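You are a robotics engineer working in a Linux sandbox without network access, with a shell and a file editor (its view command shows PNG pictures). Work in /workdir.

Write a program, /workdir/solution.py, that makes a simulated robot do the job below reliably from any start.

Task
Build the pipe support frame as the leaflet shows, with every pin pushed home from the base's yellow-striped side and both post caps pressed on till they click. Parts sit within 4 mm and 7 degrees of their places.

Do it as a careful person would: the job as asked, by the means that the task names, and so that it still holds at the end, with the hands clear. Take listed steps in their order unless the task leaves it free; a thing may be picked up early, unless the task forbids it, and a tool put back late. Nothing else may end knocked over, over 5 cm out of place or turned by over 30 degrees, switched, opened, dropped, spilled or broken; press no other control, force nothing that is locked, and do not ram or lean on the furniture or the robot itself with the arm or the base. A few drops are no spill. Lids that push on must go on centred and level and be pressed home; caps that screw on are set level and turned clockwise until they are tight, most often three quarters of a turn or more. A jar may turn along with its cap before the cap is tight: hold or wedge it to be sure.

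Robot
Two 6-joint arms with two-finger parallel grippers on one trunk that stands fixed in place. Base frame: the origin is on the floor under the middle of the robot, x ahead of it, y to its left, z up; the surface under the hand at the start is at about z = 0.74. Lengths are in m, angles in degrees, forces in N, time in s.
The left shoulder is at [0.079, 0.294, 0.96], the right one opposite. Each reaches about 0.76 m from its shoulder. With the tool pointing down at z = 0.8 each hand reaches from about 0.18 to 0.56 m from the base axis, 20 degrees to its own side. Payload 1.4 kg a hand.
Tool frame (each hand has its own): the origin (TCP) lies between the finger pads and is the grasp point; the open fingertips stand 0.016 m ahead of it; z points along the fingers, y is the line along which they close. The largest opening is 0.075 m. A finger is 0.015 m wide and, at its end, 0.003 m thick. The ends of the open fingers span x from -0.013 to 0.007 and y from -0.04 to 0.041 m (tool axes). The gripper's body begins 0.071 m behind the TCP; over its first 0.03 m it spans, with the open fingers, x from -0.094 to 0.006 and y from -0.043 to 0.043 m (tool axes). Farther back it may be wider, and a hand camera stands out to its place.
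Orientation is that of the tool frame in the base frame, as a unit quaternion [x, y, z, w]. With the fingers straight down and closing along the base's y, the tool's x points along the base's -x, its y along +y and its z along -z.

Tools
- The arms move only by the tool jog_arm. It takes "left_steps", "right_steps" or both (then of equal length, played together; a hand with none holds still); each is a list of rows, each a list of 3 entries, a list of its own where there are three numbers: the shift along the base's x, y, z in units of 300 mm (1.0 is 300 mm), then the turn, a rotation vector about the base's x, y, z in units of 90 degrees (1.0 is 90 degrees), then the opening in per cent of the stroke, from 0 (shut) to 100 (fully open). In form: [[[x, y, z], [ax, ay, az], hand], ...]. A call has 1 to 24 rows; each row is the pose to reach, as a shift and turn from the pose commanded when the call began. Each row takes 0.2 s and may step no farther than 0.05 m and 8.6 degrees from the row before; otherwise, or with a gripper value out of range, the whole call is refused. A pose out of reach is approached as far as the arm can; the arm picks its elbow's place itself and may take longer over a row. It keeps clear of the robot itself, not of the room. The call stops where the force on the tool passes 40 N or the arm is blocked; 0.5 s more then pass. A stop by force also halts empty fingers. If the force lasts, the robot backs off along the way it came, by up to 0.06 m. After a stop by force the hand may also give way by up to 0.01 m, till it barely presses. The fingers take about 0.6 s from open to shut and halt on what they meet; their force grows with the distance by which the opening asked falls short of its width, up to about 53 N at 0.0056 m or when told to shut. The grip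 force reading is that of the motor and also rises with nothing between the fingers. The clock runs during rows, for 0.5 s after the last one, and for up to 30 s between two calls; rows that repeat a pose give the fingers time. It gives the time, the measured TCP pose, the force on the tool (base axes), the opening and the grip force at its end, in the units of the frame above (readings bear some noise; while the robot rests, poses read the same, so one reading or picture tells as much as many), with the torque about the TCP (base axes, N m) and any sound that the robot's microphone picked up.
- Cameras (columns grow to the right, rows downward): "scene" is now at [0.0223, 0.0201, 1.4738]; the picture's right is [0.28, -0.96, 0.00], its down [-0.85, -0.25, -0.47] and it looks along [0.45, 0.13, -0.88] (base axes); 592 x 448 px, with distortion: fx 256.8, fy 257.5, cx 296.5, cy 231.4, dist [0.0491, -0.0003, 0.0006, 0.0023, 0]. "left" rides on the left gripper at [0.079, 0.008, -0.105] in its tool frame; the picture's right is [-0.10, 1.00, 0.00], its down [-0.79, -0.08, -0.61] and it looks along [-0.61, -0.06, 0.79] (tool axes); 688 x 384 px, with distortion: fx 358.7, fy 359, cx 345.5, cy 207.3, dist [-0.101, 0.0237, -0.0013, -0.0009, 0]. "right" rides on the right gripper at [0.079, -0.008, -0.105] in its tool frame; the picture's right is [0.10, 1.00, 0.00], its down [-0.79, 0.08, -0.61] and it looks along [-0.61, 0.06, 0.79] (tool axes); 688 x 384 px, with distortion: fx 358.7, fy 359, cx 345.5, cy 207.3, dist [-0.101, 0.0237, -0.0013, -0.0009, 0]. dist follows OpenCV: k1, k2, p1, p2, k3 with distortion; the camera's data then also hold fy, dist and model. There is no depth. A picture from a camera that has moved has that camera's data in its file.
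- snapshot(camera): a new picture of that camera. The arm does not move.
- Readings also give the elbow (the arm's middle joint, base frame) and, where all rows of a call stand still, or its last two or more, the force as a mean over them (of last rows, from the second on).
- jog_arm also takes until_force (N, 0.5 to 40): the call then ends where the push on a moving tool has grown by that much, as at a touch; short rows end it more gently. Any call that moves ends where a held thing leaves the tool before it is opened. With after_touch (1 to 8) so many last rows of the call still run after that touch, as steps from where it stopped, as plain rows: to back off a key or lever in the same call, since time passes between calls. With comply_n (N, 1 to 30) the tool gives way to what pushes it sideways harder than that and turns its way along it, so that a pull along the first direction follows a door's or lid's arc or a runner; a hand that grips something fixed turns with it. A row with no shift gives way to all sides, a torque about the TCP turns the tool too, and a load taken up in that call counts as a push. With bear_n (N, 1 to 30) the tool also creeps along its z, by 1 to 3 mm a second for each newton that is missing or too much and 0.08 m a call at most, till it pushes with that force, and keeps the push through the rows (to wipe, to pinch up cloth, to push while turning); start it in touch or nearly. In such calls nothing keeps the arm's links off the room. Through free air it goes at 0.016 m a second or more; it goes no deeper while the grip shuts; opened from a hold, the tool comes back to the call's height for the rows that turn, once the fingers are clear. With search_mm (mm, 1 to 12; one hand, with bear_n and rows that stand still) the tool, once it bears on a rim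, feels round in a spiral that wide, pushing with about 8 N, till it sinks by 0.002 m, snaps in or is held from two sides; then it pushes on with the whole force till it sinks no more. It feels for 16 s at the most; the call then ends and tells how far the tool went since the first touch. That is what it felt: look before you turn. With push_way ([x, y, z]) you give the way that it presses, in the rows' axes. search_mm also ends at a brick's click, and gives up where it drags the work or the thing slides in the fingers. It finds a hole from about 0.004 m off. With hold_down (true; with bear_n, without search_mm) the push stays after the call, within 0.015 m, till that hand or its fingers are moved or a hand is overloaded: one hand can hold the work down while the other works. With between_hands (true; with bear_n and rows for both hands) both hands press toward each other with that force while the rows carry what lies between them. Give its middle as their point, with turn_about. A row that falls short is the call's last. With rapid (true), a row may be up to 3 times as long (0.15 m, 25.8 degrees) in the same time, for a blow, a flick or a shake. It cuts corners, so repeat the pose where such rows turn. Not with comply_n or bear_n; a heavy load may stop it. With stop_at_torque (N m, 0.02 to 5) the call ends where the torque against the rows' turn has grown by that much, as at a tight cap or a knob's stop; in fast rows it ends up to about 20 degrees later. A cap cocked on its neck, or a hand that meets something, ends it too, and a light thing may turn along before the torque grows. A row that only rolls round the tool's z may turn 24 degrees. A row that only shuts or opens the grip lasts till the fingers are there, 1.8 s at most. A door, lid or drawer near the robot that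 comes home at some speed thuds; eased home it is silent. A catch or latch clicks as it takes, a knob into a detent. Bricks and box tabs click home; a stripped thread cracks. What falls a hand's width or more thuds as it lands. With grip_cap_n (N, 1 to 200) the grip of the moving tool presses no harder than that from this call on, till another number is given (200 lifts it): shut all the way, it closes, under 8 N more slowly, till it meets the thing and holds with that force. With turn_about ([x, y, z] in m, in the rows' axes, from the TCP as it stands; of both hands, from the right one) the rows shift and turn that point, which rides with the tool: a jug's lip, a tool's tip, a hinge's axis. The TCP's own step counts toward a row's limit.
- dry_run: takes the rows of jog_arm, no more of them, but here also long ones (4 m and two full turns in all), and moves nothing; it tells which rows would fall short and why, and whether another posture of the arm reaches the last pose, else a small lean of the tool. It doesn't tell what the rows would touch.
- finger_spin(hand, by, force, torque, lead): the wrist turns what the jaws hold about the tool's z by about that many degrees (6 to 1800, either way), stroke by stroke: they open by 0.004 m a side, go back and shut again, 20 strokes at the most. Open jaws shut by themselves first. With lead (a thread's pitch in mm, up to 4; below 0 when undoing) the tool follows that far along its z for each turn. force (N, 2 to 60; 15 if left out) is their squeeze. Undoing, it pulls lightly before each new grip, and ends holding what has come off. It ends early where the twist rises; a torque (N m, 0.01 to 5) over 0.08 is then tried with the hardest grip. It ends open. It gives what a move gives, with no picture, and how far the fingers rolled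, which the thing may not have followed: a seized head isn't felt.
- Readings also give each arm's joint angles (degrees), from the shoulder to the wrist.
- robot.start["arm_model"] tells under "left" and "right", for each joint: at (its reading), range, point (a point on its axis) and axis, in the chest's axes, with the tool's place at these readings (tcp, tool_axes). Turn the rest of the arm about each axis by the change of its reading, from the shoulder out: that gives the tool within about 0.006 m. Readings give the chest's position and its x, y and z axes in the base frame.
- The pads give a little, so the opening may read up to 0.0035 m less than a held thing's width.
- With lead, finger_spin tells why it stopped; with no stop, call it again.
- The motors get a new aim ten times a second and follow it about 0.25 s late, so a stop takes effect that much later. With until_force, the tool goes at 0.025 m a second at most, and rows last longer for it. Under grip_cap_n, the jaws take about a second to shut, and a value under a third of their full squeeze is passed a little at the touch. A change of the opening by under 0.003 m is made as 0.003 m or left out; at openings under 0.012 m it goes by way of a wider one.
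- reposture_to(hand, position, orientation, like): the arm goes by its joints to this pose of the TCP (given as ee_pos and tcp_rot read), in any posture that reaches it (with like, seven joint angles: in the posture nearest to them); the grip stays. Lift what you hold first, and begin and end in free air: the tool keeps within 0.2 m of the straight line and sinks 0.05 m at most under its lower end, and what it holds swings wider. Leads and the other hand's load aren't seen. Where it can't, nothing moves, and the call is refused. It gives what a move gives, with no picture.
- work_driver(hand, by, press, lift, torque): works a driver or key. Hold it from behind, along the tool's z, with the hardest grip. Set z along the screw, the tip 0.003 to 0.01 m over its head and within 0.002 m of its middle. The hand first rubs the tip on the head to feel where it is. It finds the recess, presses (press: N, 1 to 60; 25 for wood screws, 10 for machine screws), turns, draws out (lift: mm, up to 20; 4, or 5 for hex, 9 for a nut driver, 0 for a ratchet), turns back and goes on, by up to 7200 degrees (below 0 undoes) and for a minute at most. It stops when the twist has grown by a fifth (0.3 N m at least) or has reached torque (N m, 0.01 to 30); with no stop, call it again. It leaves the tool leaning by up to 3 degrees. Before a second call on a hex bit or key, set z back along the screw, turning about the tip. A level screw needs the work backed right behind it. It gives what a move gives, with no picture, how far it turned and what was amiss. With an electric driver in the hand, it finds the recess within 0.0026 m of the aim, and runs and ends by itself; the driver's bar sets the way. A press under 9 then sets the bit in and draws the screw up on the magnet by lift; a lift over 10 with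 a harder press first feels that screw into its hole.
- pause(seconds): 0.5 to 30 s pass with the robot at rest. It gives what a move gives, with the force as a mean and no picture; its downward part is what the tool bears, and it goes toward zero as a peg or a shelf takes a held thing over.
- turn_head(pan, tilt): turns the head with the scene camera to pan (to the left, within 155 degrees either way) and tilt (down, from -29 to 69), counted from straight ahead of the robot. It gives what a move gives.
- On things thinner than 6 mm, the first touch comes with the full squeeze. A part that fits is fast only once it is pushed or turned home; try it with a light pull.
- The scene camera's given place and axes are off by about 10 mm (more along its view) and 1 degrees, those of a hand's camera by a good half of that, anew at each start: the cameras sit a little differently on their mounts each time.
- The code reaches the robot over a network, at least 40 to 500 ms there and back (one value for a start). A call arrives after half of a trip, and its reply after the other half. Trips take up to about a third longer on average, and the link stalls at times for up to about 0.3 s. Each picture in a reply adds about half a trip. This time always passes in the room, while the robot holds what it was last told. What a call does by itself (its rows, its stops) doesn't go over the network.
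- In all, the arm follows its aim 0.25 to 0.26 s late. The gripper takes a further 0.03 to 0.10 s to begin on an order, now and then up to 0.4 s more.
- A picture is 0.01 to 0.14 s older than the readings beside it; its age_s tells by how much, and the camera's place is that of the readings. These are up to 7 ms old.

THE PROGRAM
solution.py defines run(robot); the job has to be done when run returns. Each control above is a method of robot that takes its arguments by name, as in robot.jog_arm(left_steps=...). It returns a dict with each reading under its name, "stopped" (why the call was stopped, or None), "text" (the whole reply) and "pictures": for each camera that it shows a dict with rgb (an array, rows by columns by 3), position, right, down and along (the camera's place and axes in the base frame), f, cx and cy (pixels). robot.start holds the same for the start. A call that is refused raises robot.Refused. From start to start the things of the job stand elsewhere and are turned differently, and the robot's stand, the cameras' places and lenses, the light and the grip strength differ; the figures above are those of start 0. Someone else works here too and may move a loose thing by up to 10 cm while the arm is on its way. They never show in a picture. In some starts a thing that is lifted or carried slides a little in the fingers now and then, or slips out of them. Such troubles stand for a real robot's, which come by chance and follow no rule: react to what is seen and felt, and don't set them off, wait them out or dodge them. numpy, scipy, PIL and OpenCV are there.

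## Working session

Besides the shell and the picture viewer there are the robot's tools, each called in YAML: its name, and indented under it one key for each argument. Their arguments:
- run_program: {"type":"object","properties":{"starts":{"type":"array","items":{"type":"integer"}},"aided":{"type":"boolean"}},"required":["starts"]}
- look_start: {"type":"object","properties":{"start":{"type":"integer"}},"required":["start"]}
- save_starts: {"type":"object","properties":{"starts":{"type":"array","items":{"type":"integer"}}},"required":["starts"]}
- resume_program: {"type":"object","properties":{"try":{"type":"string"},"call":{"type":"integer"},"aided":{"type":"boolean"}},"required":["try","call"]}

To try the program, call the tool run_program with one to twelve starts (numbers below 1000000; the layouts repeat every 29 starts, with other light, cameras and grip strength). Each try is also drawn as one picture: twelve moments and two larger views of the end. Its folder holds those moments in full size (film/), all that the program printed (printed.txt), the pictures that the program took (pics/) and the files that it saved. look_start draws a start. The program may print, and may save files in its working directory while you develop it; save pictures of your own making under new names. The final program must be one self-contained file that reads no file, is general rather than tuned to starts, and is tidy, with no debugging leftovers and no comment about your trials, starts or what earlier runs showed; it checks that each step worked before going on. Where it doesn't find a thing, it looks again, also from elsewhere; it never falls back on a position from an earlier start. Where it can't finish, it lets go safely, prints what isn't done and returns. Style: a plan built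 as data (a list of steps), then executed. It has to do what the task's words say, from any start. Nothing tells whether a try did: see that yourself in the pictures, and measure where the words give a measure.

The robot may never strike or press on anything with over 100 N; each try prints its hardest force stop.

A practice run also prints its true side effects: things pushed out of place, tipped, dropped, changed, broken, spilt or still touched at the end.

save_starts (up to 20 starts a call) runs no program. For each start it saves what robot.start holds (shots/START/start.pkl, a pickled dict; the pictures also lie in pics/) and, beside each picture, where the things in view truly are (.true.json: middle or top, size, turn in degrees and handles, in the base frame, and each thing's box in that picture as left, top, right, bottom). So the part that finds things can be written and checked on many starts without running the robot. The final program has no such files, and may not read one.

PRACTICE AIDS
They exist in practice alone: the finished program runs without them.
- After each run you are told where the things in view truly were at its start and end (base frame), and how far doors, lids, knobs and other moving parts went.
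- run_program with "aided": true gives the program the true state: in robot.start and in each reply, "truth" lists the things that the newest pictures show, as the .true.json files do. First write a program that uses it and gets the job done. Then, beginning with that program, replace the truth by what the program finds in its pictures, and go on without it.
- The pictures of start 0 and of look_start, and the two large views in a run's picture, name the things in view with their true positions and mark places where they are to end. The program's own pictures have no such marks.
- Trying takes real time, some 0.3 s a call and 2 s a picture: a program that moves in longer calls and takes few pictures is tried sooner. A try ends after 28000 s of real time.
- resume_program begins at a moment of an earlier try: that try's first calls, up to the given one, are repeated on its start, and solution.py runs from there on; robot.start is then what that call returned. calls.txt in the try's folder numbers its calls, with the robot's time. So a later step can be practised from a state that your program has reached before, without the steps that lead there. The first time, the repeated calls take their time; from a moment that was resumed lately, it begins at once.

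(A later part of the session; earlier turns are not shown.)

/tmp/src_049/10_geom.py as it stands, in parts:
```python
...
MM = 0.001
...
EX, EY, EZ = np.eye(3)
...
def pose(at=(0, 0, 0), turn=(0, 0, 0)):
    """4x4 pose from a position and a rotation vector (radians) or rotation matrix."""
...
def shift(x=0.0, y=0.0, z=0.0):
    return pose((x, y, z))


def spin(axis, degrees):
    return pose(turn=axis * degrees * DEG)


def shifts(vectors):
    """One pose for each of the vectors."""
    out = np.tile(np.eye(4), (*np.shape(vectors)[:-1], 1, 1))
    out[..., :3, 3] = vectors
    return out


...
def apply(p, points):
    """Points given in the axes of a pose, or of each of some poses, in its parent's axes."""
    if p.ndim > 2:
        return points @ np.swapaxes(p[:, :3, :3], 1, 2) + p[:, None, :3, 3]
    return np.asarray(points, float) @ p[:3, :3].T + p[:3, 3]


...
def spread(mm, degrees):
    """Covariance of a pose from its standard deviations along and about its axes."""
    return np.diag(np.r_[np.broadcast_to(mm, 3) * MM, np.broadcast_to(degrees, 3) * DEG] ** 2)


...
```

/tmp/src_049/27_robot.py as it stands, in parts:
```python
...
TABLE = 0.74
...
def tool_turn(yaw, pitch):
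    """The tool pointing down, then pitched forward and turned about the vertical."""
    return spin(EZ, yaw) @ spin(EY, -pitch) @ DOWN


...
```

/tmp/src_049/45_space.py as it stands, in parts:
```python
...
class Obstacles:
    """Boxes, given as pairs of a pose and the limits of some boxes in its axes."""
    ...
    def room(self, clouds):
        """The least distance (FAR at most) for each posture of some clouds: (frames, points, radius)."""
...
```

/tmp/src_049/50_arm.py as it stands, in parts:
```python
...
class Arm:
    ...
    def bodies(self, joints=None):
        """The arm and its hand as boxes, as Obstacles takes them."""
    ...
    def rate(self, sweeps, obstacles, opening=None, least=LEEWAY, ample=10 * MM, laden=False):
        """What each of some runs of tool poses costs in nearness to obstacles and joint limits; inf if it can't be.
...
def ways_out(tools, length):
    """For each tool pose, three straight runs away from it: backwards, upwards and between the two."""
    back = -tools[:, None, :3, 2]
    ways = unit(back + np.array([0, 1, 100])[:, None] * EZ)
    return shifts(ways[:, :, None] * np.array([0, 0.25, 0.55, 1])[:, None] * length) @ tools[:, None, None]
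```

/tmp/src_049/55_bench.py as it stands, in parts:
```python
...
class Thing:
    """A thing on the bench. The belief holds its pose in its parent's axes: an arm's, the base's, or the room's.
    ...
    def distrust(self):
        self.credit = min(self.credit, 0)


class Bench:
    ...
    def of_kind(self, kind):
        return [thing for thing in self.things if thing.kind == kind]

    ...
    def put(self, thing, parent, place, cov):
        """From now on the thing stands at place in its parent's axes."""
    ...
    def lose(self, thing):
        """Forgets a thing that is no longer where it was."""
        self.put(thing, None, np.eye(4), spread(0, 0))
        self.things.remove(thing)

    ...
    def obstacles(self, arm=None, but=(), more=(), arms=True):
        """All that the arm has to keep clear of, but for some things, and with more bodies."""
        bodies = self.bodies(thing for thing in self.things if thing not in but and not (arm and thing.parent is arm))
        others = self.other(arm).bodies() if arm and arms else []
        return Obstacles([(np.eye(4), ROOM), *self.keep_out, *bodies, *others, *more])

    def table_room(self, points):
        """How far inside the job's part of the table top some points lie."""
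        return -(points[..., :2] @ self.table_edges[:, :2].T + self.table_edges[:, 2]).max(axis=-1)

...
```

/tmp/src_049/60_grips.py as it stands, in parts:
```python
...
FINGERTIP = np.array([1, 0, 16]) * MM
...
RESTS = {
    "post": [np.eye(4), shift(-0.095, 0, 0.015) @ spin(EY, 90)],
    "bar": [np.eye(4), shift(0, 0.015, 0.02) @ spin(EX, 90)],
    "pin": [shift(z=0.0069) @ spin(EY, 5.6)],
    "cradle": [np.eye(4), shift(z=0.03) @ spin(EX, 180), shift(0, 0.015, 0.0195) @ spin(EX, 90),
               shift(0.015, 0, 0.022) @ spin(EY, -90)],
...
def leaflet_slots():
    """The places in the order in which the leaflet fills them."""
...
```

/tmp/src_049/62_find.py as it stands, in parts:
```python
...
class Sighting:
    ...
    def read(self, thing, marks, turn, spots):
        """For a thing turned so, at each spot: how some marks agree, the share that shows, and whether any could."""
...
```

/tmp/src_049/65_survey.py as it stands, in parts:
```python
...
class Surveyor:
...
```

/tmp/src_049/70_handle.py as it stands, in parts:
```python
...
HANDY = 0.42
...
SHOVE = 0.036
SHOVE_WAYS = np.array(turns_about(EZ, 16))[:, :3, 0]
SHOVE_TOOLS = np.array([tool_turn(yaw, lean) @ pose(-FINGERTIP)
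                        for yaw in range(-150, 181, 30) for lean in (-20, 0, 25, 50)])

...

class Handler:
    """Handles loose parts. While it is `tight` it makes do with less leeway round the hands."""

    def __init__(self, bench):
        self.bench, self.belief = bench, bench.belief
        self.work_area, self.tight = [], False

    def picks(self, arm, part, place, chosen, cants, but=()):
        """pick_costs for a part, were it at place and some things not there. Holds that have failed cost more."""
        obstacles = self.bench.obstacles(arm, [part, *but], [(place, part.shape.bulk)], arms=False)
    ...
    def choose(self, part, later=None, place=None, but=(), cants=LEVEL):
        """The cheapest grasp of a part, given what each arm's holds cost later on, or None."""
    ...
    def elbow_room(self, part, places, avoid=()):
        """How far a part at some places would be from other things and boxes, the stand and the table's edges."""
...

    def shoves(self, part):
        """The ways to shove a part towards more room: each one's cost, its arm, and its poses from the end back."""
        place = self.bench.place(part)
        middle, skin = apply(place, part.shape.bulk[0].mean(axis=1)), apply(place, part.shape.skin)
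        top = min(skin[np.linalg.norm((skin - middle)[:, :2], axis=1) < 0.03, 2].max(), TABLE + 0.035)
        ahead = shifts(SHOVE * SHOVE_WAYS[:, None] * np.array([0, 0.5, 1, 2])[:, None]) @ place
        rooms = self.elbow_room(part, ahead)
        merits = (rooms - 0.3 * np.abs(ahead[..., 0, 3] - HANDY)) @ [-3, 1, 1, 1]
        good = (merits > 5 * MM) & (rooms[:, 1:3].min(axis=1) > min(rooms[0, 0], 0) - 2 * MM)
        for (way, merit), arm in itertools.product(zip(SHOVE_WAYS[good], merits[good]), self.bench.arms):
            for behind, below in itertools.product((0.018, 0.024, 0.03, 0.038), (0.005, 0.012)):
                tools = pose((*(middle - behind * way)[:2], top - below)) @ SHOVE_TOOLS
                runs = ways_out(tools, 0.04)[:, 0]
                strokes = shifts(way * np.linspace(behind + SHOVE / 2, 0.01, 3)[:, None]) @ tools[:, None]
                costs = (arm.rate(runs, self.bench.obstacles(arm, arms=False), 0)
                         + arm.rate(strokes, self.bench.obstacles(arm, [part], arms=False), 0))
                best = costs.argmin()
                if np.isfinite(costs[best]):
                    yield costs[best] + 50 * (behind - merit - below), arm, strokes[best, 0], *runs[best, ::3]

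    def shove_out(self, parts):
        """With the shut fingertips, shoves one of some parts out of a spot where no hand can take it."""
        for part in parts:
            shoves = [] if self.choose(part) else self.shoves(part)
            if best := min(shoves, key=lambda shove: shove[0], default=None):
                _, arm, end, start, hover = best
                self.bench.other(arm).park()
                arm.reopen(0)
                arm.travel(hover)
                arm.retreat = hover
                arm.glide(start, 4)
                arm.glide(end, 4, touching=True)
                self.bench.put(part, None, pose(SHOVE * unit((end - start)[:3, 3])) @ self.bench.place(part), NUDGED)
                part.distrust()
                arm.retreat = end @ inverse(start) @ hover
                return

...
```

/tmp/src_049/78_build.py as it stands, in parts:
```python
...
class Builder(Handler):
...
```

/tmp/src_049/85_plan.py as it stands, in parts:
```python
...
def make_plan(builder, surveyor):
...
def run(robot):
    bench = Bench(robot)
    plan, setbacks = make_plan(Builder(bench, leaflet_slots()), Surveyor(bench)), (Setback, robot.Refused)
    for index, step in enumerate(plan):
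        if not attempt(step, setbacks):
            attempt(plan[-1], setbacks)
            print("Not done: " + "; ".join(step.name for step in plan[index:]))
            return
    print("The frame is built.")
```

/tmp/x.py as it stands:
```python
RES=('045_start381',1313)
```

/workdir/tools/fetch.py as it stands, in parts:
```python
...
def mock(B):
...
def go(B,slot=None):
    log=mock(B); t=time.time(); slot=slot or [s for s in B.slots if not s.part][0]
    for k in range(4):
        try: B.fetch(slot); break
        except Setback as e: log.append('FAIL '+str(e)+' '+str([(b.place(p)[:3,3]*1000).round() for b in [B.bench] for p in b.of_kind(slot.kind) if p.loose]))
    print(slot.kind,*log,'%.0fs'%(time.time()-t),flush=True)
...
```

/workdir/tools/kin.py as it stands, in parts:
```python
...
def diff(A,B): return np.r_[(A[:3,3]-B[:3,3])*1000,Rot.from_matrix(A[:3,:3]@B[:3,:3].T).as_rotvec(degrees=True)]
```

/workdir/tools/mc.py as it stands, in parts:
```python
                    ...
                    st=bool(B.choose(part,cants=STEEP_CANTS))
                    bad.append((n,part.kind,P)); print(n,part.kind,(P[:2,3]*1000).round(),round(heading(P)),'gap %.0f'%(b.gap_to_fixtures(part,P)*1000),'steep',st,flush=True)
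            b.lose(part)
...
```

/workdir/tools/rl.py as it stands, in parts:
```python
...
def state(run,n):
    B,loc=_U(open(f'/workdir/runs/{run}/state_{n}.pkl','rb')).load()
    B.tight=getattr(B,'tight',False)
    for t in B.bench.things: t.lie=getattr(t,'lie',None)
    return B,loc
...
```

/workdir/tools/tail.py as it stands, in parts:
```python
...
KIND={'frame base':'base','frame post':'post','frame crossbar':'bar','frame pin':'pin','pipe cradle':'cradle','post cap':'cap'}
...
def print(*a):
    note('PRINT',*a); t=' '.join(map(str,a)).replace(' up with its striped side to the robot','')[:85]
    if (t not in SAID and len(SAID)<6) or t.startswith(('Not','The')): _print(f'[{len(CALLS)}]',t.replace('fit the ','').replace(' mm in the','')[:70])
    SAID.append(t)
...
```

View /workdir/runs/049_start406/film.png

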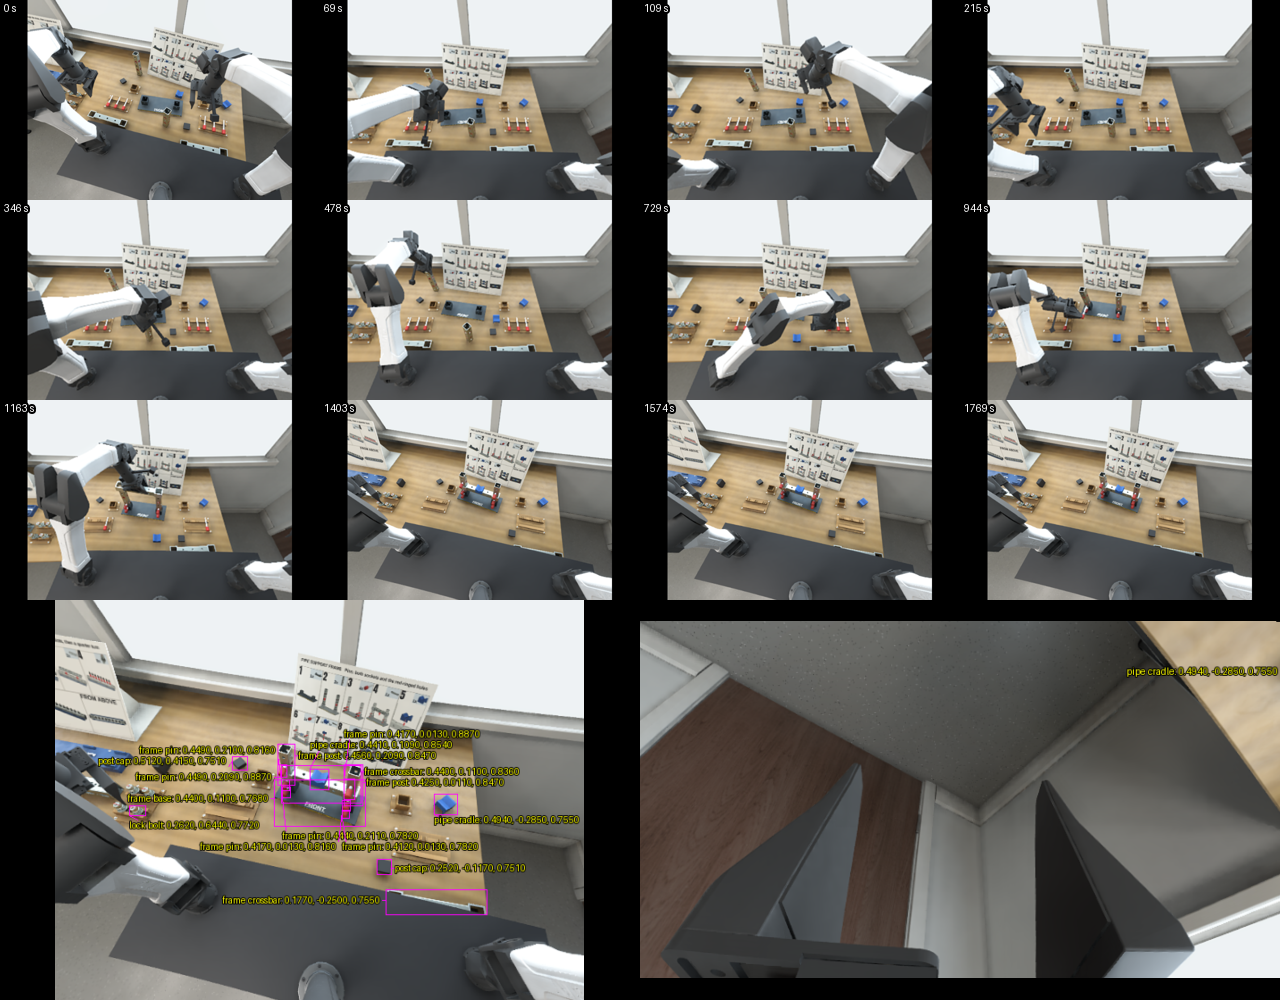

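```bash
cd /workdir; tools/n 049_start400 400 851 | grep -E "mount|PRINT|MOVED pin|review|search|take|set_down|peer" | cut -c1-150 | head -40; ls runs/049_start400/pics | grep scene | tr '\n' ' '
```

```text
[400] PRINT fit the pin at 65 mm in the left post: stopped in row 7 (left hand): the held thing left the tool; the commanded pose is now the measured 
[406]   search 406 pin new FOUND c0 [0.352, 0.048, 0.756] y140 t20 n164 sup 0.87 sur 7 col 0.99 sh 0.75 ok | [0.372, 0.04, 0.756] y160 t20 n164 sup 0.
[406] peer_at pin [0.351, 0.044, 0.763]
[411]   search 411 pin old FOUND c1 [0.352, 0.036, 0.759] y160 t6 n221 sup 0.68 sur 3 col 0.69 sh 0.95 ok | [0.356, 0.048, 0.756] y130 t20 n216 sup 0.
[411] mount ======== pin at 65 mm in the left post
[411] take left pin cost 4.3 hold 28 [-34.    0.    7.5] lean 10 twin 0 cant 0 way 0
[480] mount ======== pin at 65 mm in the right post
[480] take right pin cost 4.4 hold 28 [-34.    0.    7.5] lean 10 twin 0 cant 0 way 0
[521] mount ======== lower crossbar
[521] take left bar cost 1.5 hold 108 [30.  0. 18.] lean 8 twin 0 cant 0 way 0
[535] set_down bar [0.25, 0.1, 0.74]
[550] take right bar cost 2.8 hold 38 [-40.   0.  18.] lean 16 twin 2 cant 0 way 2
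[561] PRINT fit the lower crossbar: a bar isn't where it was
[569]   review bar [0.25, 0.099, 0.74] -1 -> -2 [-0.5  1. ]
[569]   search 569 bar new FOUND c0 [0.212, 0.18, 0.74] y92 t0 n371 sup 0.88 sur 3 col 1.00 sh 0.72 ok | [0.208, 0.18, 0.74] y88 t0 n371 sup 0.88 sur 
[569] peer_at bar [0.212, 0.182, 0.74]
[571]   search 571 bar old none [0.386, 0.47, 0.772] y30 t90 n50 sup 0.54 sur 12 col 1.00 sh 0.08 no | [0.367, 0.456, 0.76] y36 t90 n58 sup 0.44 sur 2
[571]   review bar [0.25, 0.099, 0.74] -2 -> -4 [-0.28  0.94]
[571]   search 571 bar old FOUND c1 [0.208, 0.18, 0.74] y92 t0 n368 sup 0.87 sur 2 col 0.83 sh 0.93 ok | [0.212, 0.18, 0.74] y88 t0 n368 sup 0.87 sur 
[571] mount ======== lower crossbar
[571] take right bar cost 2.0 hold 89 [15.  0. 18.] lean 16 twin 0 cant 0 way 0
[586] set_down bar [0.25, -0.34, 0.74]
[599] take right bar cost 2.0 hold 38 [-40.   0.  18.] lean 16 twin 0 cant 0 way 0
[655] mount ======== cradle on the lower crossbar
[655] take right cradle cost 3.5 hold 55 [ 0.  0. 27.] lean 20 twin 1 cant 0 way 0
[703] mount ======== pin at 135 mm in the left post
[703] take right pin cost 1.7 hold 25 [-34.    0.    7.5] lean 20 twin 0 cant 0 way 0
[721] set_down pin [0.25, -0.26, 0.747]
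[735] take right pin cost 2.1 hold 38 [-30.    0.    7.5] lean 10 twin 0 cant 0 way 0
[851] mount ======== pin at 135 mm in the right post
[851] PRINT fit the pin at 135 mm in the right post: no pin can be taken
000_scene.json 000_scene.png 008_scene.json 008_scene.png 448_scene.json 448_scene.png 616_scene.json 616_scene.png 908_scene.json 908_scene.png 910_scene.json 910_scene.png 912_scene.json 912_scene.png 914_scene.json 914_scene.png 916_scene.json 916_scene.png 918_scene.json 918_scene.png 920_scene.json 920_scene.png 
```

```bash
cd /workdir; cat > /tmp/v.py <<'E'
import cv2,numpy as np
ims=[cv2.resize(cv2.imread(f'runs/049_start400/pics/{n}_scene.png')[130:330,200:400],None,fx=2.2,fy=2.2,interpolation=cv2.INTER_CUBIC) for n in (448,616,908)]
cv2.imwrite('view/a.png',np.hstack(ims))
E
tools/py /tmp/v.py; tools/n 049_start400 400 851 all | grep -E "fit .* pin +n" | cut -c1-120 | head -30
```

```text
[411]    fit 411 right pin  n188 sup 0.73 sur 3.4 fr 0.0 [ 1.  -0.2 -0.  -0.   0.2 -0.1]
[411]    fit 411 right pin  n104 sup 0.67 sur 2.6 fr 0.0 [ 0.2 -0.9 -0.9  0.   0.1 -0.2]
[418]    fit 418 left pin  n212 sup 0.76 sur 2.1 fr 1.0 [-0.7  0.2  0.1  0.   0.4  0.3]
[421]    fit 421 left pin  n200 sup 0.73 sur 1.4 fr 0.0 [-0.5 -0.   0.1  0.   0.3 -0.1]
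[480]    fit 480 left pin  n147 sup 0.74 sur 6.4 fr 1.4 [-0.3 -0.6 -0.5 -0.  -3.5 -0.9]
[483]    fit 483 right pin  n207 sup 0.80 sur 1.6 fr 1.1 [-0.  -1.4  0.3 -0.  -0.   0.7]
[486]    fit 486 right pin  n201 sup 0.75 sur 0.5 fr 0.3 [-0.3  0.1  0.5 -0.   0.1  0. ]
[521]    fit 521 right pin  n142 sup 0.61 sur 5.3 fr 1.3 [ 0.9 -0.   0.4  0.  -1.7  2.9]
[707]    fit 707 right pin  n198 sup 0.65 sur 3.3 fr 1.1 [-1.4 -0.8 -0.6  0.1  0.3  0.1]
[710]    fit 710 right pin  n219 sup 0.61 sur 1.8 fr 0.0 [ 0.   0.7 -0.2  0.   0.2  0. ]
[735]    fit 735 right pin  n222 sup 0.70 sur 3.7 fr 2.2 [-3.5 -2.6 -0.  -0.1 -0.   0.8]
[738]    fit 738 right pin  n199 sup 0.71 sur 1.3 fr 1.5 [-1.5  0.1  0.2  0.   0.  -0.4]
[741]    fit 741 right pin  n199 sup 0.69 sur 0.4 fr 0.3 [-0.4 -0.   0.2  0.   0.  -0. ]
[851]    fit 851 right pin  n141 sup 0.71 sur 4.5 fr 1.5 [-0.9 -0.1 -0.1 -0.  -2.3 -2.3]
```

View /workdir/view/a.png

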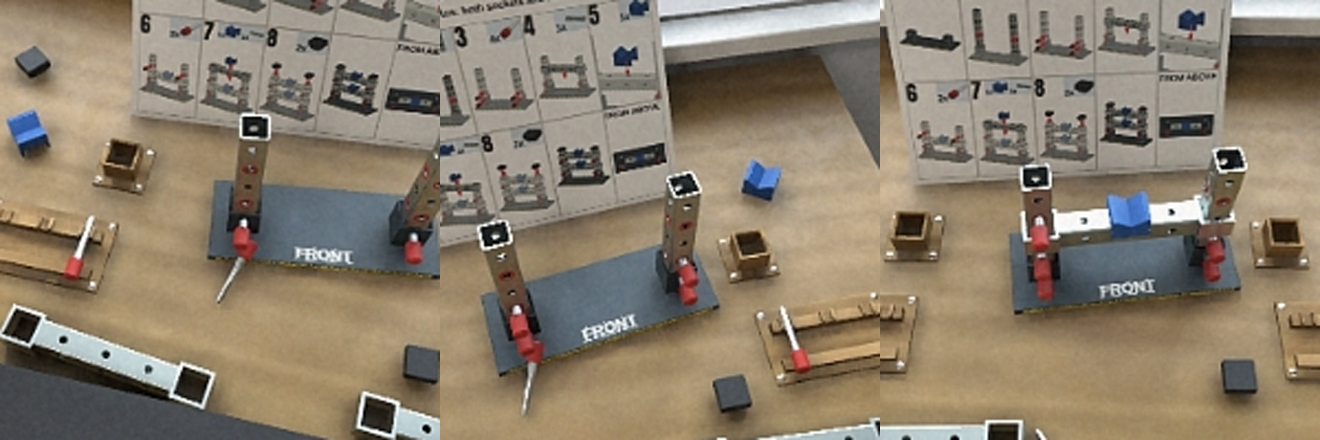

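```bash
cd /workdir; sed -n 1,75p src/20_shape.py; cat > /tmp/e.py <<'E'
import sys; sys.path.insert(0,'tools'); from ed import sub
s=open('src/70_handle.py').read()
a=s.index('    def shoves(self, part):'); b=s.index('    def shove_out(self, parts):')
new='''    def shoves(self, part):
        """The ways to shove a part towards more room: each one's cost, its arm, and its poses from the end back."""
        place = self.bench.place(part)
        ahead = shifts(SHOVE * SHOVE_WAYS[:, None] * np.array([0, 0.5, 1, 2])[:, None]) @ place
        rooms = self.elbow_room(part, ahead)
        merits = (rooms - 0.3 * np.abs(ahead[..., 0, 3] - HANDY)) @ [-3, 1, 1, 1]
        good = (merits > 5 * MM) & (rooms[:, 1:3].min(axis=1) > min(rooms[0, 0], 0) - 2 * MM)
        walls = np.array([np.sort(solid.corners, axis=0)[[0, -1]].T for solid in part.shape.solids])
        for (way, merit), arm in itertools.product(zip(SHOVE_WAYS[good], merits[good]), self.bench.arms):
            others, with_part = (self.bench.obstacles(arm, [part], more, arms=False) for more in ([], [(place, walls)]))
            for point, behind in itertools.product(handles(part, place), SHOVE_GAPS):
                tools = pose(point - behind * way) @ SHOVE_TOOLS
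                runs = ways_out(tools, 0.04)[:, 2]
                strokes = shifts(way * np.linspace(max(behind, 0.022) + SHOVE / 2, 0.01, 3)[:, None]) @ tools[:, None]
                costs = arm.rate(runs, with_part, 0, MM)
                if np.isfinite(costs.min()):
                    costs += arm.rate(strokes, others, 0, MM) + 50 * (behind + point[2] - merit)
                    best = costs.argmin()
                    if np.isfinite(costs[best]):
                        yield costs[best], arm, strokes[best, 0], *runs[best, ::3]

'''
s=s[:a]+new+s[b:]
s=s.replace('''SHOVE_TOOLS = np.array([tool_turn(yaw, lean) @ pose(-FINGERTIP)
                        for yaw in range(-150, 181, 30) for lean in (-20, 0, 25, 50)])''','''SHOVE_GAPS = np.array([0, 4, 12, 18, 24, 30, 38]) * MM
SHOVE_TOOLS = np.array([tool_turn(yaw, lean) @ pose(-FINGERTIP)
                        for yaw in range(-150, 181, 30) for lean in (-24, -12, 0, 25, 50)])''')
s=s.replace('''class Handler:
''','''def handles(part, place):
    """The points at which a part is best shoved, by a fingertip behind them or hooked in."""
    for limits in part.shape.bulk:
        middle = apply(place, limits.mean(axis=1))
        for height in (-2 * MM, np.diff(limits).min() / 2 - 7 * MM):
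            yield np.r_[middle[:2], np.clip(middle[2] + height, TABLE + 3 * MM, TABLE + 0.035)]


class Handler:
''')
s=s.replace('''        """With the shut fingertips, shoves one of some parts out of a spot where no hand can take it."""
        for part in parts:
            shoves = [] if self.choose(part) else self.shoves(part)
''','''        """Shoves one of some parts out of a spot where no hand can take it. They all need another look then."""
        for part in parts:
            part.distrust()
        for part in parts:
            shoves = [] if self.choose(part) else self.shoves(part)
''')
s=s.replace('''                part.distrust()
                arm.retreat = end @''','''                arm.retreat = end @''')
open('src/70_handle.py','w').write(s)
E
python3 /tmp/e.py; tools/py tools/lint.py; for a in "049_start406 907" "049_start400 851" "045_start380 963"; do timeout 500 tools/py tools/fetch.py $a; done
```

```text
# ---------------------------------------------------------------- shapes

ANY, DARKER, REDDER, BLUER, YELLOWER = range(5)
CUES = np.array([[0, 0, 0], [-.58, -.58, -.58], [1.2, -1.2, 0], [-1.0, 0, 1.0], [.6, .6, -1.2]])


class Solid:
    """A convex body that hides what lies behind it."""

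    def __init__(self, corners):
        self.corners = np.asarray(corners, float)
        self.planes = np.unique(ConvexHull(self.corners).equations.round(7), axis=0)

    def entry(self, eye, points, margin):
        """The share of their way at which sight lines from eye to the points enter the body grown by margin, or inf."""
        normals, offsets = self.planes[:, :3], self.planes[:, 3] - margin
        start = normals @ eye + offsets
        slope = (points - eye) @ normals.T
        slope[np.abs(slope) < 1e-12] = 1e-12
        t = -start / slope
        enter = np.where(slope < 0, t, 0).max(axis=1)
        leave = np.where(slope > 0, t, 1).min(axis=1)
        return np.where(enter < np.minimum(leave, 1), enter, np.inf)

    def hides(self, eye, points, margin):
        return np.isfinite(self.entry(eye, points, margin))


def box(x, y, z):
    """Solid between the given pairs of limits, in mm."""
    return Solid(np.array(list(itertools.product(x, y, z))) * MM)


def beads(a, b, pitch):
    """Points from a to b, both included, no farther apart than pitch."""
    return np.linspace(a, b, 1 + int(np.ceil(np.linalg.norm(np.subtract(b, a)) / pitch)))


def box_edges(limits, pitch):
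    corners = np.array(list(itertools.product(*limits)), float)
    pairs = [(a, b) for a, b in itertools.combinations(corners, 2) if np.count_nonzero(a - b) == 1]
    return np.unique(np.vstack([beads(a, b, pitch) for a, b in pairs]), axis=0)


class Shape:
    """A thing's bulk (boxes to keep clear of), its solids, and points along its edges. The builders take mm.

    Every edge point has a tangent, the normals of the two faces that meet there, a rounding
    radius, a colour cue that holds towards the inside, and a name for the edge it lies on.
    """

    SHARP, DECAL, BARREL = range(3)

    def __init__(self, pitch, *bulk):
        self.pitch = pitch
        self.bulk = np.array(bulk, float).reshape(-1, 3, 2) * MM
        self.skin = np.vstack([np.zeros((0, 3))] + [box_edges(limits, 14 * MM) for limits in self.bulk])
        self.solids = []
        self.rows = np.zeros((0, 16))
        self.edge_count = 0

    def _add(self, points, tangents, first, second, radius, cue, kind):
        n = len(points)
        columns = [np.asarray(points) * MM] + [np.broadcast_to(v, (n, 3)) for v in (tangents, first, second)]
        extra = np.broadcast_to([radius * MM, cue, kind, self.edge_count], (n, 4))
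        self.rows = np.vstack([self.rows, np.hstack(columns + [extra])])
        self.edge_count += 1

    def line(self, a, b, first, second, radius=0.0, cue=ANY, kind=SHARP):
        a, b = np.array(a, float), np.array(b, float)
        n = max(2, int(round(np.linalg.norm(b - a) / self.pitch)))
        t = (np.arange(n) + 1.0) / (n + 1)
        self._add(a + t[:, None] * (b - a), unit(b - a), unit(first), unit(second), radius, cue, kind)
once []
bar travel right [ 183. -354.  807.] FAIL no bar can be taken [array([ 209., -255.,  740.])] bar r2/40 -> [ 430. -360.] t0 bar r0/-10 22s
pin travel left [342.  50. 800.] FAIL no pin can be taken [array([373.,  90., 752.])] pin l1/-90 -> [370. 160.] t6 pin l1/-150 16s
pin travel left [409. -82. 819.] FAIL no pin can be taken [array([342., -27., 755.])] pin r0/-90 10s
```

```bash
cd /workdir; echo "RES=('049_start406',907)" > /tmp/x.py; tools/dv tools/res.py /tmp/x.py
```

```text
(no output)
```

resume_program:
  try: "049_start406"
  call: 907

```text
start 406: the program ran to its end; ended at 1908 s after 306 calls; force stops 0; side effects: none; picture: runs/050_start406/film.png
truly, at the start (base frame, m): frame base middle [0.395, 0.111, 0.768], turned -85.0 degrees; frame post middle [0.61, 0.325, 0.835], turned -10.0 degrees; frame pin middle [0.338, 0.432, 0.763], turned -90.0 degrees; frame pin middle [0.338, 0.38, 0.763], turned -90.0 degrees; frame pin middle [0.338, 0.328, 0.763], turned -90.0 degrees; frame crossbar middle [0.22, 0.391, 0.755], turned -92.0 degrees; pipe cradle middle [0.5, 0.008, 0.755], turned -98.0 degrees; frame post middle [0.277, 0.049, 0.835], turned -22.0 degrees; frame pin middle [0.338, -0.168, 0.763], turned -90.0 degrees; frame pin middle [0.338, -0.22, 0.763], turned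 -90.0 degrees; frame pin middle [0.338, -0.272, 0.763], turned -90.0 degrees; frame crossbar middle [0.192, -0.169, 0.755], turned -87.0 degrees; pipe cradle middle [0.494, -0.285, 0.755], turned 135.0 degrees; post cap middle [0.512, 0.415, 0.751], turned 144.0 degrees; post cap middle [0.291, -0.072, 0.751], turned 92.0 degrees; lock bolt middle [0.262, 0.644, 0.772], turned -90.0 degrees
truly, at the end (base frame, m): frame base middle [0.44, 0.11, 0.768], turned -99.0 degrees; frame post middle [0.456, 0.209, 0.847], turned -9.0 degrees; frame pin middle [0.444, 0.211, 0.782], turned -108.0 degrees; frame pin middle [0.449, 0.21, 0.816], turned -99.0 degrees; frame pin middle [0.449, 0.21, 0.886], turned -99.0 degrees; frame crossbar middle [0.441, 0.11, 0.836], turned -99.0 degrees; pipe cradle middle [0.441, 0.109, 0.854], turned -99.0 degrees; frame post middle [0.425, 0.011, 0.847], turned 81.0 degrees; frame pin middle [0.412, 0.013, 0.782], turned -90.0 degrees; frame pin middle [0.417, 0.013, 0.816], turned -99.0 degrees; frame pin middle [0.417, 0.013, 0.886], turned -99.0 degrees; frame crossbar middle [0.441, 0.11, 0.906], turned 81.0 degrees; pipe cradle middle [0.442, 0.11, 0.924], turned -100.0 degrees; post cap middle [0.456, 0.209, 0.945], turned 81.0 degrees; post cap middle [0.425, 0.011, 0.945], turned 171.0 degrees; lock bolt middle [0.262, 0.644, 0.772], turned -90.0 degrees
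[18] upper crossbar: no bar can be taken
[306] The frame is built.
cpu 63 calls 306
```

```bash
cd /workdir; tools/n 050_start406 1 90 | grep -v search | cut -c1-150 | head -40; echo "RES=('049_start400',561)" > /tmp/x.py; echo "RES=('049_start400',851)" > /tmp/x.py; tools/dv tools/res.py /tmp/x.py
```

```text
[1] travel right [0.16, -0.5, 1.0]
[4] peer_at bar [0.173, -0.255, 0.74]
[4] travel right [0.207, -0.309, 0.948]
[7] peer_at bar [0.173, -0.255, 0.74]
[7] travel right [0.181, -0.258, 0.899]
[9] peer_at bar [0.173, -0.255, 0.74]
[9] travel right [0.206, -0.309, 0.948]
[11] peer_at bar [0.173, -0.255, 0.74]
[11] travel right [0.181, -0.257, 0.899]
[13] mount ======== upper crossbar
[13] drag_out bar
[13]   drag_out -> False [0.173, -0.255, 0.74]
[13] drag_out bar
[13]   drag_out -> False [0.173, -0.255, 0.74]
[14] travel right [0.183, -0.354, 0.807]
[18] PRINT fit the upper crossbar: no bar can be taken
[20] travel right [0.16, -0.5, 1.0]
[23]   review bar [0.209, -0.255, 0.74] 0 -> -1 [-0.01  0.82]
[23] peer_at bar [0.209, -0.255, 0.74]
[24] travel right [0.212, -0.263, 0.899]
[26] mount ======== upper crossbar
[26] drag_out bar
[27] travel right [0.211, -0.298, 0.814]
[36]   pinch right 32.8
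[40]   drag_out -> True [0.212, -0.256, 0.742]
[40] take right bar cost 2.4 hold 90 [15.  0. 18.] lean 12 twin 2 cant 0 way 0
[40] travel right [0.218, -0.281, 0.815]
[49]   pinch right 29.9
[52] set_down bar [0.43, -0.36, 0.74]
[52] travel right [0.445, -0.36, 0.784]
[59]   probe -> short 4.5 side [ 1.7  0.1 -0. ]
[63] take right bar cost 1.8 hold 16 [-15.   0.  18.] lean 40 twin 0 cant 0 way 0
[63] travel right [0.379, -0.359, 0.801]
[75]   pinch right 29.9
[78] travel right [0.435, 0.086, 0.976]
[85]   doubts_at_mouth -> [0.8 0.9]
[85] travel left [0.397, 0.259, 1.004]
[88]   doubts_at_mouth -> [0.77 0.85]
[88] travel left [0.397, 0.259, 1.001]
```

resume_program:
  try: "049_start400"
  call: 851

```text
start 400: the program ran to its end; ended at 1983 s after 495 calls; force stops 0; side effects: none; picture: runs/051_start400/film.png
truly, at the start (base frame, m): frame base middle [0.37, 0.008, 0.768], turned -104.0 degrees; frame post middle [0.511, -0.068, 0.835], turned 56.0 degrees; frame pin middle [0.338, 0.332, 0.763], turned -90.0 degrees; frame pin middle [0.338, 0.28, 0.763], turned -90.0 degrees; frame pin middle [0.338, 0.228, 0.763], turned -90.0 degrees; frame crossbar middle [0.216, 0.16, 0.755], turned -96.0 degrees; pipe cradle middle [0.485, 0.35, 0.755], turned 40.0 degrees; frame post middle [0.566, -0.388, 0.835], turned 146.0 degrees; frame pin middle [0.338, -0.268, 0.763], turned -90.0 degrees; frame pin middle [0.338, -0.32, 0.763], turned -90.0 degrees; frame pin middle [0.338, -0.372, 0.763], turned -90.0 degrees; frame crossbar middle [0.213, -0.236, 0.755], turned -93.0 degrees; pipe cradle middle [0.583, -0.307, 0.755], turned -123.0 degrees; post cap middle [0.601, 0.385, 0.751], turned -36.0 degrees; post cap middle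 [0.382, -0.198, 0.751], turned -83.0 degrees; leaflet middle [0.667, 0.029, 0.873], turned -85.0 degrees
truly, at the end (base frame, m): frame base middle [0.439, -0.052, 0.768], turned -82.0 degrees; frame post middle [0.425, 0.047, 0.847], turned 8.0 degrees; frame pin middle [0.445, -0.152, 0.886], turned -83.0 degrees; frame pin middle [0.414, 0.046, 0.782], turned -85.0 degrees; frame pin middle [0.418, 0.046, 0.816], turned -85.0 degrees; frame crossbar middle [0.439, -0.052, 0.906], turned -82.0 degrees; pipe cradle middle [0.44, -0.052, 0.924], turned -82.0 degrees; frame post middle [0.452, -0.151, 0.847], turned -173.0 degrees; frame pin middle [0.417, 0.047, 0.886], turned -84.0 degrees; frame pin middle [0.445, -0.151, 0.816], turned -82.0 degrees; frame pin middle [0.44, -0.152, 0.782], turned -80.0 degrees; frame crossbar middle [0.439, -0.052, 0.836], turned 98.0 degrees; pipe cradle middle [0.439, -0.052, 0.854], turned -82.0 degrees; post cap middle [0.452, -0.151, 0.945], turned -173.0 degrees; post cap middle [0.425, 0.047, 0.945], turned -82.0 degrees; lock bolt middle [0.262, 0.544, 0.772], turned -90.0 degrees
[11] pin at 135 right post: no pin can be taken
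[47] pin at 135 right post: a pin isn't where it was
[495] The frame is built.
cpu 155 calls 495
```

```bash
cd /workdir; tools/n 051_start400 1 110 | grep -v "search\|fit " | cut -c1-150 | head -40; cat tools/flip.py; grep -h "PRINT" runs/0{38,41,46,49}_*/notes.txt | grep -v "built\|Not done" | sed 's/.*PRINT//; s/.*: a /a /; s/stopped in row.*hand)/stopped/' | cut -c1-80 | sort | uniq -c | sort -rn
```

```text
[4] mount ======== pin at 135 mm in the right post
[4] drag_out pin
[4]   drag_out -> False [0.359, 0.057, 0.752]
[4] drag_out pin
[4]   drag_out -> False [0.359, 0.057, 0.752]
[5] travel left [0.342, 0.05, 0.8]
[13] travel left [0.16, 0.5, 1.0]
[17]   review pin [0.373, 0.09, 0.752] 0 -> -1 [-0.74  0.92]
[17]   review pin [0.373, 0.09, 0.752] -1 -> -2 [-0.74  0.92]
[17] peer_at pin [0.373, 0.09, 0.752]
[18] travel left [0.246, 0.142, 0.891]
[20]   review pin [0.373, 0.09, 0.752] -2 -> -4 [-0.69  0.82]
[20] peer_at cap [0.373, 0.09, 0.752]
[20] travel left [0.24, 0.143, 0.9]
[22] peer_at cap [0.792, 0.3, 0.74]
[22] travel left [0.677, 0.325, 0.826]
[26] peer_at cap [0.612, 0.3, 0.74]
[26] travel left [0.53, 0.253, 0.854]
[30] peer_at cap [0.432, 0.3, 0.74]
[30] travel left [0.385, 0.331, 0.942]
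[32] peer_at cap [0.252, 0.3, 0.74]
[32] travel left [0.252, 0.307, 0.891]
[34] peer_at cap [0.792, 0.08, 0.74]
[34] peer_at cap [0.612, 0.08, 0.74]
[34] travel left [0.489, 0.203, 0.846]
[36] peer_at cap [0.432, 0.08, 0.74]
[36] travel left [0.403, 0.17, 0.854]
[38] peer_at pin [0.417, -0.179, 0.76]
[38] travel left [0.16, 0.5, 1.0]
[39] travel right [0.368, -0.279, 0.929]
[41] mount ======== pin at 135 mm in the right post
[41] drag_out pin
[41] travel right [0.16, -0.5, 1.0]
[42] travel left [0.202, -0.004, 0.808]
[48] travel left [0.16, 0.5, 1.0]
[54] peer_at pin [0.203, 0.014, 0.755]
[54] travel left [0.265, 0.087, 0.925]
[57] mount ======== pin at 135 mm in the right post
[57] drag_out pin
[57]   drag_out -> False [0.193, 0.019, 0.744]
import sys; sys.path.insert(0,'tools')
from scn import *
rng=np.random.default_rng(int(sys.argv[1])); kind=sys.argv[2]
def trial(rest):
    B,_=state('031_start321',975); b=B.bench
    for a in b.arms:
        if a.load: b.lose(a.load)
        a.joints=a.command=a.solve(a.parking); a.width=75
    slot=[s for s in B.slots if s.kind==kind][-1]; i=B.slots.index(slot)
    for s in B.slots[i:]:
        if s.part: b.lose(s.part); s.part=None
    while True:
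        P=shift(rng.uniform(.22,.68),rng.uniform(-.5,.42),TABLE)@spin(EZ,rng.uniform(0,360))@RESTS[kind][rest]
        part=Thing(kind)
        if b.obstacles().room([(P[None]@shift(z=0),part.shape.skin[apply(P,part.shape.skin)[:,2]>TABLE+.012],0)])[0]>0.011: break
    b.put(part,None,P,spread(1,1)); log=[]
    def take(g): log.append(f'{g.arm.name[0]}{g.hold}'); B.g=g
    def set_down(arm,place): b.put(part,None,place,spread(1,1)); log.append('t%.0f'%np.degrees(np.arccos(place[2,2].clip(-1,1))))
    B.take=take; B.set_down=set_down; B.close_on=lambda g:log.append('drag'); b.look=lambda *a:None
    for a in b.arms: a.glide=a.set_grip=lambda *a,**k:None; a.withdraw=lambda:None
    t=time.time()
    try: B.fetch(slot)
    except Setback as e: log.append('FAIL '+str(e))
    print(kind,rest,(P[:2,3]*1000).round(),*log,'%.0fs'%(time.time()-t),flush=True)
for rest in range(1,len(RESTS[kind])):
    for k in range(8): trial(rest)
      8  fit the pin at 135 mm in the right post: no pin can be taken
      7  fit the upper crossbar: no bar can be taken
      7  fit the cradle on the upper crossbar: no cradle can be taken
      6 a cradle isn't where it was
      6  fit the lower crossbar: stopped: the held thing left the tool; the commanded po
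      5 a cap isn't where it was
      4 a bar isn't where it was
      3  fit the pin at 135 mm in the left post: something keeps the fingers off a pin
      2  fit the pin at 65 mm in the left post: stopped: the held thing left the tool; t
      2  fit the pin at 65 mm in the left post: stopped: the force on the tool passed it
      1 a bar has moved
      1  fit the right post: stopped: the held thing left the tool; the commanded pose i
      1  fit the pin at 65 mm in the right post: stopped: the force on the tool passed i
      1  fit the pin at 135 mm in the left post: stopped: the force on the tool passed i
      1  fit the lower crossbar: no bar can be taken
      1  fit the cradle on the upper crossbar: stopped: the held thing left the tool; th
      1  fit the cradle on the lower crossbar: the cradle isn't between the fingers
```

```bash
cd /workdir; cat > tools/moved.py <<'E'
# offline: an upright part anywhere on the table (as the other worker may leave it): moved.py SEED KIND N
import sys; sys.path.insert(0,'tools')
from fetch import *
rng=np.random.default_rng(int(sys.argv[1])); kind=sys.argv[2]
STATES=[('049_start406',890),('049_start403',877),('049_start400',851),('049_start404',533),('049_start399',495)]
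def trial():
    run=STATES[rng.integers(len(STATES))]; B,_=state(*run); b=B.bench; mock(B)
    slot=[s for s in B.slots if s.kind==kind][-1]; i=B.slots.index(slot)
    for p in b.of_kind(kind):
        if p.loose: b.lose(p)
    for s in B.slots[i:]:
        if s.part: b.lose(s.part); s.part=None
    for s in B.slots[:i]:
        if not s.part:
            l=[p for p in b.of_kind(s.kind) if p.loose]; s.part=l[0] if l else Thing(s.kind); b.put(s.part,B.base,s.place,spread(1,1))
    while True:
        yaw=rng.normal(90,12) if kind=='bar' and rng.random()<.7 else rng.uniform(0,360)
        P=shift(rng.uniform(.15,.78),rng.uniform(-.6,.6),TABLE)@spin(EZ,yaw)@RESTS[kind][0]
        part=Thing(kind); pts=apply(P,part.shape.skin)
        if b.table_room(pts).min()<0.01 or pts[:,0].max()>b.place(b.of_kind('rack')[0])[0,3]+.36: continue
        r=b.obstacles().room([(P[None],part.shape.skin[pts[:,2]>TABLE+.012],0)])[0]
        low=Obstacles(b.bodies(b.things)).room([(P[None],part.shape.skin,0)])[0]
        if r>0.004 and low>.004 and (low<.03 or P[0,3]<.22 or P[0,3]>.62): break
    b.put(part,None,P,spread(1,1)); print(run[0][-3:],(P[:2,3]*1000).round(),round(yaw),'gap %.0f'%(low*1000),end=' '); go(B,slot)
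for k in range(int(sys.argv[3])): trial()
E
sed -i "s/log.append('FAIL '+str(e)+' '+str(\[(b.place(p)\[:3,3\]\*1000).round() for b in \[B.bench\] for p in b.of_kind(slot.kind) if p.loose\]))/log.append('FAIL' if k==3 else 'retry')/" tools/fetch.py
(timeout 560 tools/py tools/moved.py 1 cap 40 > /tmp/m1.txt 2>&1 &  timeout 560 tools/py tools/moved.py 2 cradle 40 > /tmp/m2.txt 2>&1; wait); cut -c1-150 /tmp/m1.txt /tmp/m2.txt | grep -vE "(cap cap|cradle cradle) [lr][0-9]+/-?[0-9]+ [0-9]+s$"; wc -l /tmp/m1.txt /tmp/m2.txt
```

```text
399 [631. 237.] 93 gap 50 cap cap l0/30 -> [630. 240.] t0 cap l0/50 1s
404 [762. 330.] 208 gap 50 cap drag cap l0/50 1s
399 [ 547. -165.] 290 gap 5 cap cap r2/20 -> [ 590. -320.] t0 cap r0/20 1s
400 [328. 389.] 96 gap 6 cap cap l0/0 -> [330. 420.] t0 cap l0/50 1s
400 [543.  -2.] 135 gap 18 cap drag cap l0/20 -> [270.   0.] t0 cap r0/10 3s
400 [249. 309.] 330 gap 21 cap cap l0/0 -> [250. 300.] t0 cap r0/40 1s
400 [527.  -1.] 157 gap 12 cap travel right [527. -43. 807.] retry cap l0/30 -> [550. 280.] t0 cap l0/50 11s
399 [607. -19.] 84 gap 18 cap cap r2/50 -> [ 590. -320.] t0 cap r0/20 1s
399 [ 580. -130.] 348 gap 4 cradle cradle r1/30 -> [ 590. -340.] t0 cradle r0/30 1s
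403 [ 639. -218.] 321 gap 6 cradle cradle r1/40 -> [ 630. -240.] t0 cradle r0/30 1s
399 [685. 173.] 245 gap 29 cradle cradle l1/40 -> [630. 180.] t0 cradle l0/30 1s
399 [541.   5.] 176 gap 11 cradle cradle l1/30 -> [570. 120.] t0 cradle l0/30 1s
399 [641. 405.] 116 gap 50 cradle cradle l1/30 -> [630. 340.] t0 cradle l0/30 1s
404 [728. 380.] 293 gap 50 cradle drag cradle l1/40 -> [590. 400.] t0 cradle l0/-10 2s
399 [ 701. -358.] 112 gap 40 cradle cradle r1/50 -> [ 630. -420.] t0 cradle r0/30 1s
404 [773. 283.] 135 gap 50 cradle drag cradle l0/50 -> [630. 240.] t0 cradle l0/30 3s
406 [541. 227.] 265 gap 7 cradle cradle l1/30 -> [590. 300.] t0 cradle l0/10 1s
400 [272. 395.] 34 gap 18 cradle cradle l0/-10 -> [250. 400.] t0 cradle l0/30 1s
399 [661. 162.] 288 gap 9 cradle cradle l1/30 -> [630. 180.] t0 cradle l0/40 1s
404 [740. 367.] 73 gap 50 cradle cradle l1/50 -> [590. 400.] t0 cradle l0/20 1s
404 [742. 302.] 35 gap 50 cradle cradle l0/50 -> [630. 240.] t0 cradle l0/30 1s
399 [639. 203.] 102 gap 50 cradle cradle l1/30 -> [630. 200.] t0 cradle l0/40 1s
404 [738. 518.] 341 gap 50 cradle cap l0/40 -> [630. 440.] t0 retry retry retry FAIL 13s
406 [ 295. -347.] 183 gap 17 cradle cradle r0/-10 -> [ 290. -360.] t0 cradle r0/40 1s
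  40 /tmp/m1.txt
  40 /tmp/m2.txt
  80 total
```

```bash
cd /workdir; (timeout 570 tools/py tools/moved.py 1 bar 50 > /tmp/m1.txt 2>&1 &  timeout 570 tools/py tools/moved.py 2 post 50 > /tmp/m2.txt 2>&1; wait); cut -c1-170 /tmp/m1.txt /tmp/m2.txt | grep -E "drag|retry|FAIL|Error"; wc -l /tmp/m1.txt /tmp/m2.txt
```

```text
404 [663. 259.] 81 gap 10 bar drag bar l0/-60 -> [570. 520.] t0 bar l0/-50 3s
406 [657. 392.] 83 gap 8 bar drag bar l2/0 -> [630. 400.] t0 bar l0/-20 3s
399 [641. 264.] 91 gap 18 bar drag bar l0/110 -> [610. 260.] t0 bar l0/-20 3s
400 [ 641. -312.] 99 gap 6 bar drag bar r0/110 -> [ 610. -340.] t0 bar r0/-30 2s
404 [632. 110.] 83 gap 17 bar drag bar l2/40 -> [270. 160.] t0 bar l0/-60 3s
404 [639.  97.] 85 gap 12 bar drag bar l2/30 -> [270. 160.] t0 bar l0/-60 4s
  50 /tmp/m1.txt
  50 /tmp/m2.txt
 100 total
```

```bash
cd /workdir; sed -e 's/rng.uniform(.15,.78)/rng.uniform(.155,.205)/; s/b.table_room(pts).min()<0.01/b.table_room(pts+[.06,0,0]).min()<0.01/; s/rng.normal(90,12) if kind==.bar. and rng.random()<.7/rng.normal(90,10) if kind=="bar"/' tools/moved.py > /tmp/moved2.py; (timeout 570 tools/py /tmp/moved2.py 1 bar 30 > /tmp/m1.txt 2>&1 &  (timeout 280 tools/py /tmp/moved2.py 2 cap 25;timeout 280 tools/py /tmp/moved2.py 2 cradle 25) > /tmp/m2.txt 2>&1; wait); cut -c1-170 /tmp/m1.txt /tmp/m2.txt | grep -E "drag|retry|FAIL|Error"; wc -l /tmp/m1.txt /tmp/m2.txt
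```

```text
400 [ 182. -204.] 90 gap 50 bar travel left [ 178. -104.  819.] retry bar l0/-20 19s
400 [170. -56.] 88 gap 50 bar travel left [174.  44. 819.] retry bar l0/-80 -> [250. -20.] t0 bar r0/40 18s
399 [169. -18.] 90 gap 50 bar travel right [ 170. -118.  819.] retry bar r0/-90 -> [250. -20.] t0 bar l0/-20 17s
403 [181. -49.] 97 gap 50 bar drag bar l2/170 4s
400 [181. 304.] 89 gap 50 bar travel left [179. 404. 819.] retry bar l0/-90 -> [250. 300.] t0 bar r0/-10 19s
406 [189. 345.] 96 gap 50 bar drag bar l0/-60 5s
399 [191. 185.] 90 gap 50 bar drag bar l0/-20 4s
406 [187. 372.] 99 gap 50 bar drag bar l0/-90 4s
400 [188. -53.] 83 gap 50 bar drag bar r0/40 4s
403 [195. 311.] 86 gap 50 bar drag bar r0/-10 4s
400 [201. 228.] 82 gap 50 bar drag bar r0/-30 5s
403 [180. 342.] 89 gap 50 bar travel left [178. 442. 819.] retry bar l0/-20 17s
400 [193.  31.] 86 gap 50 bar drag bar r0/40 4s
399 [190.  26.] 90 gap 50 bar drag bar l0/-20 4s
399 [ 174. -142.] 89 gap 50 bar travel right [173. -42. 819.] retry bar r0/-90 -> [ 250. -140.] t0 bar l0/-20 20s
403 [197. 127.] 90 gap 50 bar drag bar r0/-20 4s
403 [173. 313.] 91 gap 50 bar travel left [173. 413. 819.] retry bar l0/-90 -> [250. 320.] t0 bar r0/-10 21s
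399 [ 177. -154.] 85 gap 50 bar travel right [182. -54. 819.] retry bar r2/0 19s
399 [195. 126.] 92 gap 50 bar drag bar r0/-20 4s
400 [ 194. -298.] 94 gap 50 bar drag bar r0/40 5s
400 [189.  85.] 84 gap 50 bar drag bar r0/-30 4s
403 [ 185. -288.] 83 gap 50 bar drag bar l0/-10 4s
404 [204. 386.] 90 gap 50 bar drag bar l0/-60 4s
406 [193. 170.] 92 gap 50 bar drag bar l0/-60 5s
406 [173.  28.] 140 gap 50 cap drag cap l0/-20 7s
403 [176. 160.] 241 gap 50 cradle drag cradle l1/-10 -> [250. 180.] t0 cradle l0/-20 3s
399 [ 175. -375.] 246 gap 50 cradle drag cradle r1/-10 -> [ 250. -380.] t0 cradle r0/-20 2s
  30 /tmp/m1.txt
  50 /tmp/m2.txt
  80 total
```

```bash
cd /workdir; python3 - <<'E'
import sys; sys.path.insert(0,'tools'); from ed import sub
sub('src/85_plan.py','''    plan, setbacks = make_plan(Builder(bench, leaflet_slots()), Surveyor(bench)), (Setback, robot.Refused)
''','''    plan = make_plan(Builder(bench, leaflet_slots()), Surveyor(bench))
    setbacks = Setback, robot.Refused, np.linalg.LinAlgError
''')
E
tools/py tools/lint.py; rm -rf /tmp/src_052; cp -r src /tmp/src_052; tools/dv
```

```text
once []
```

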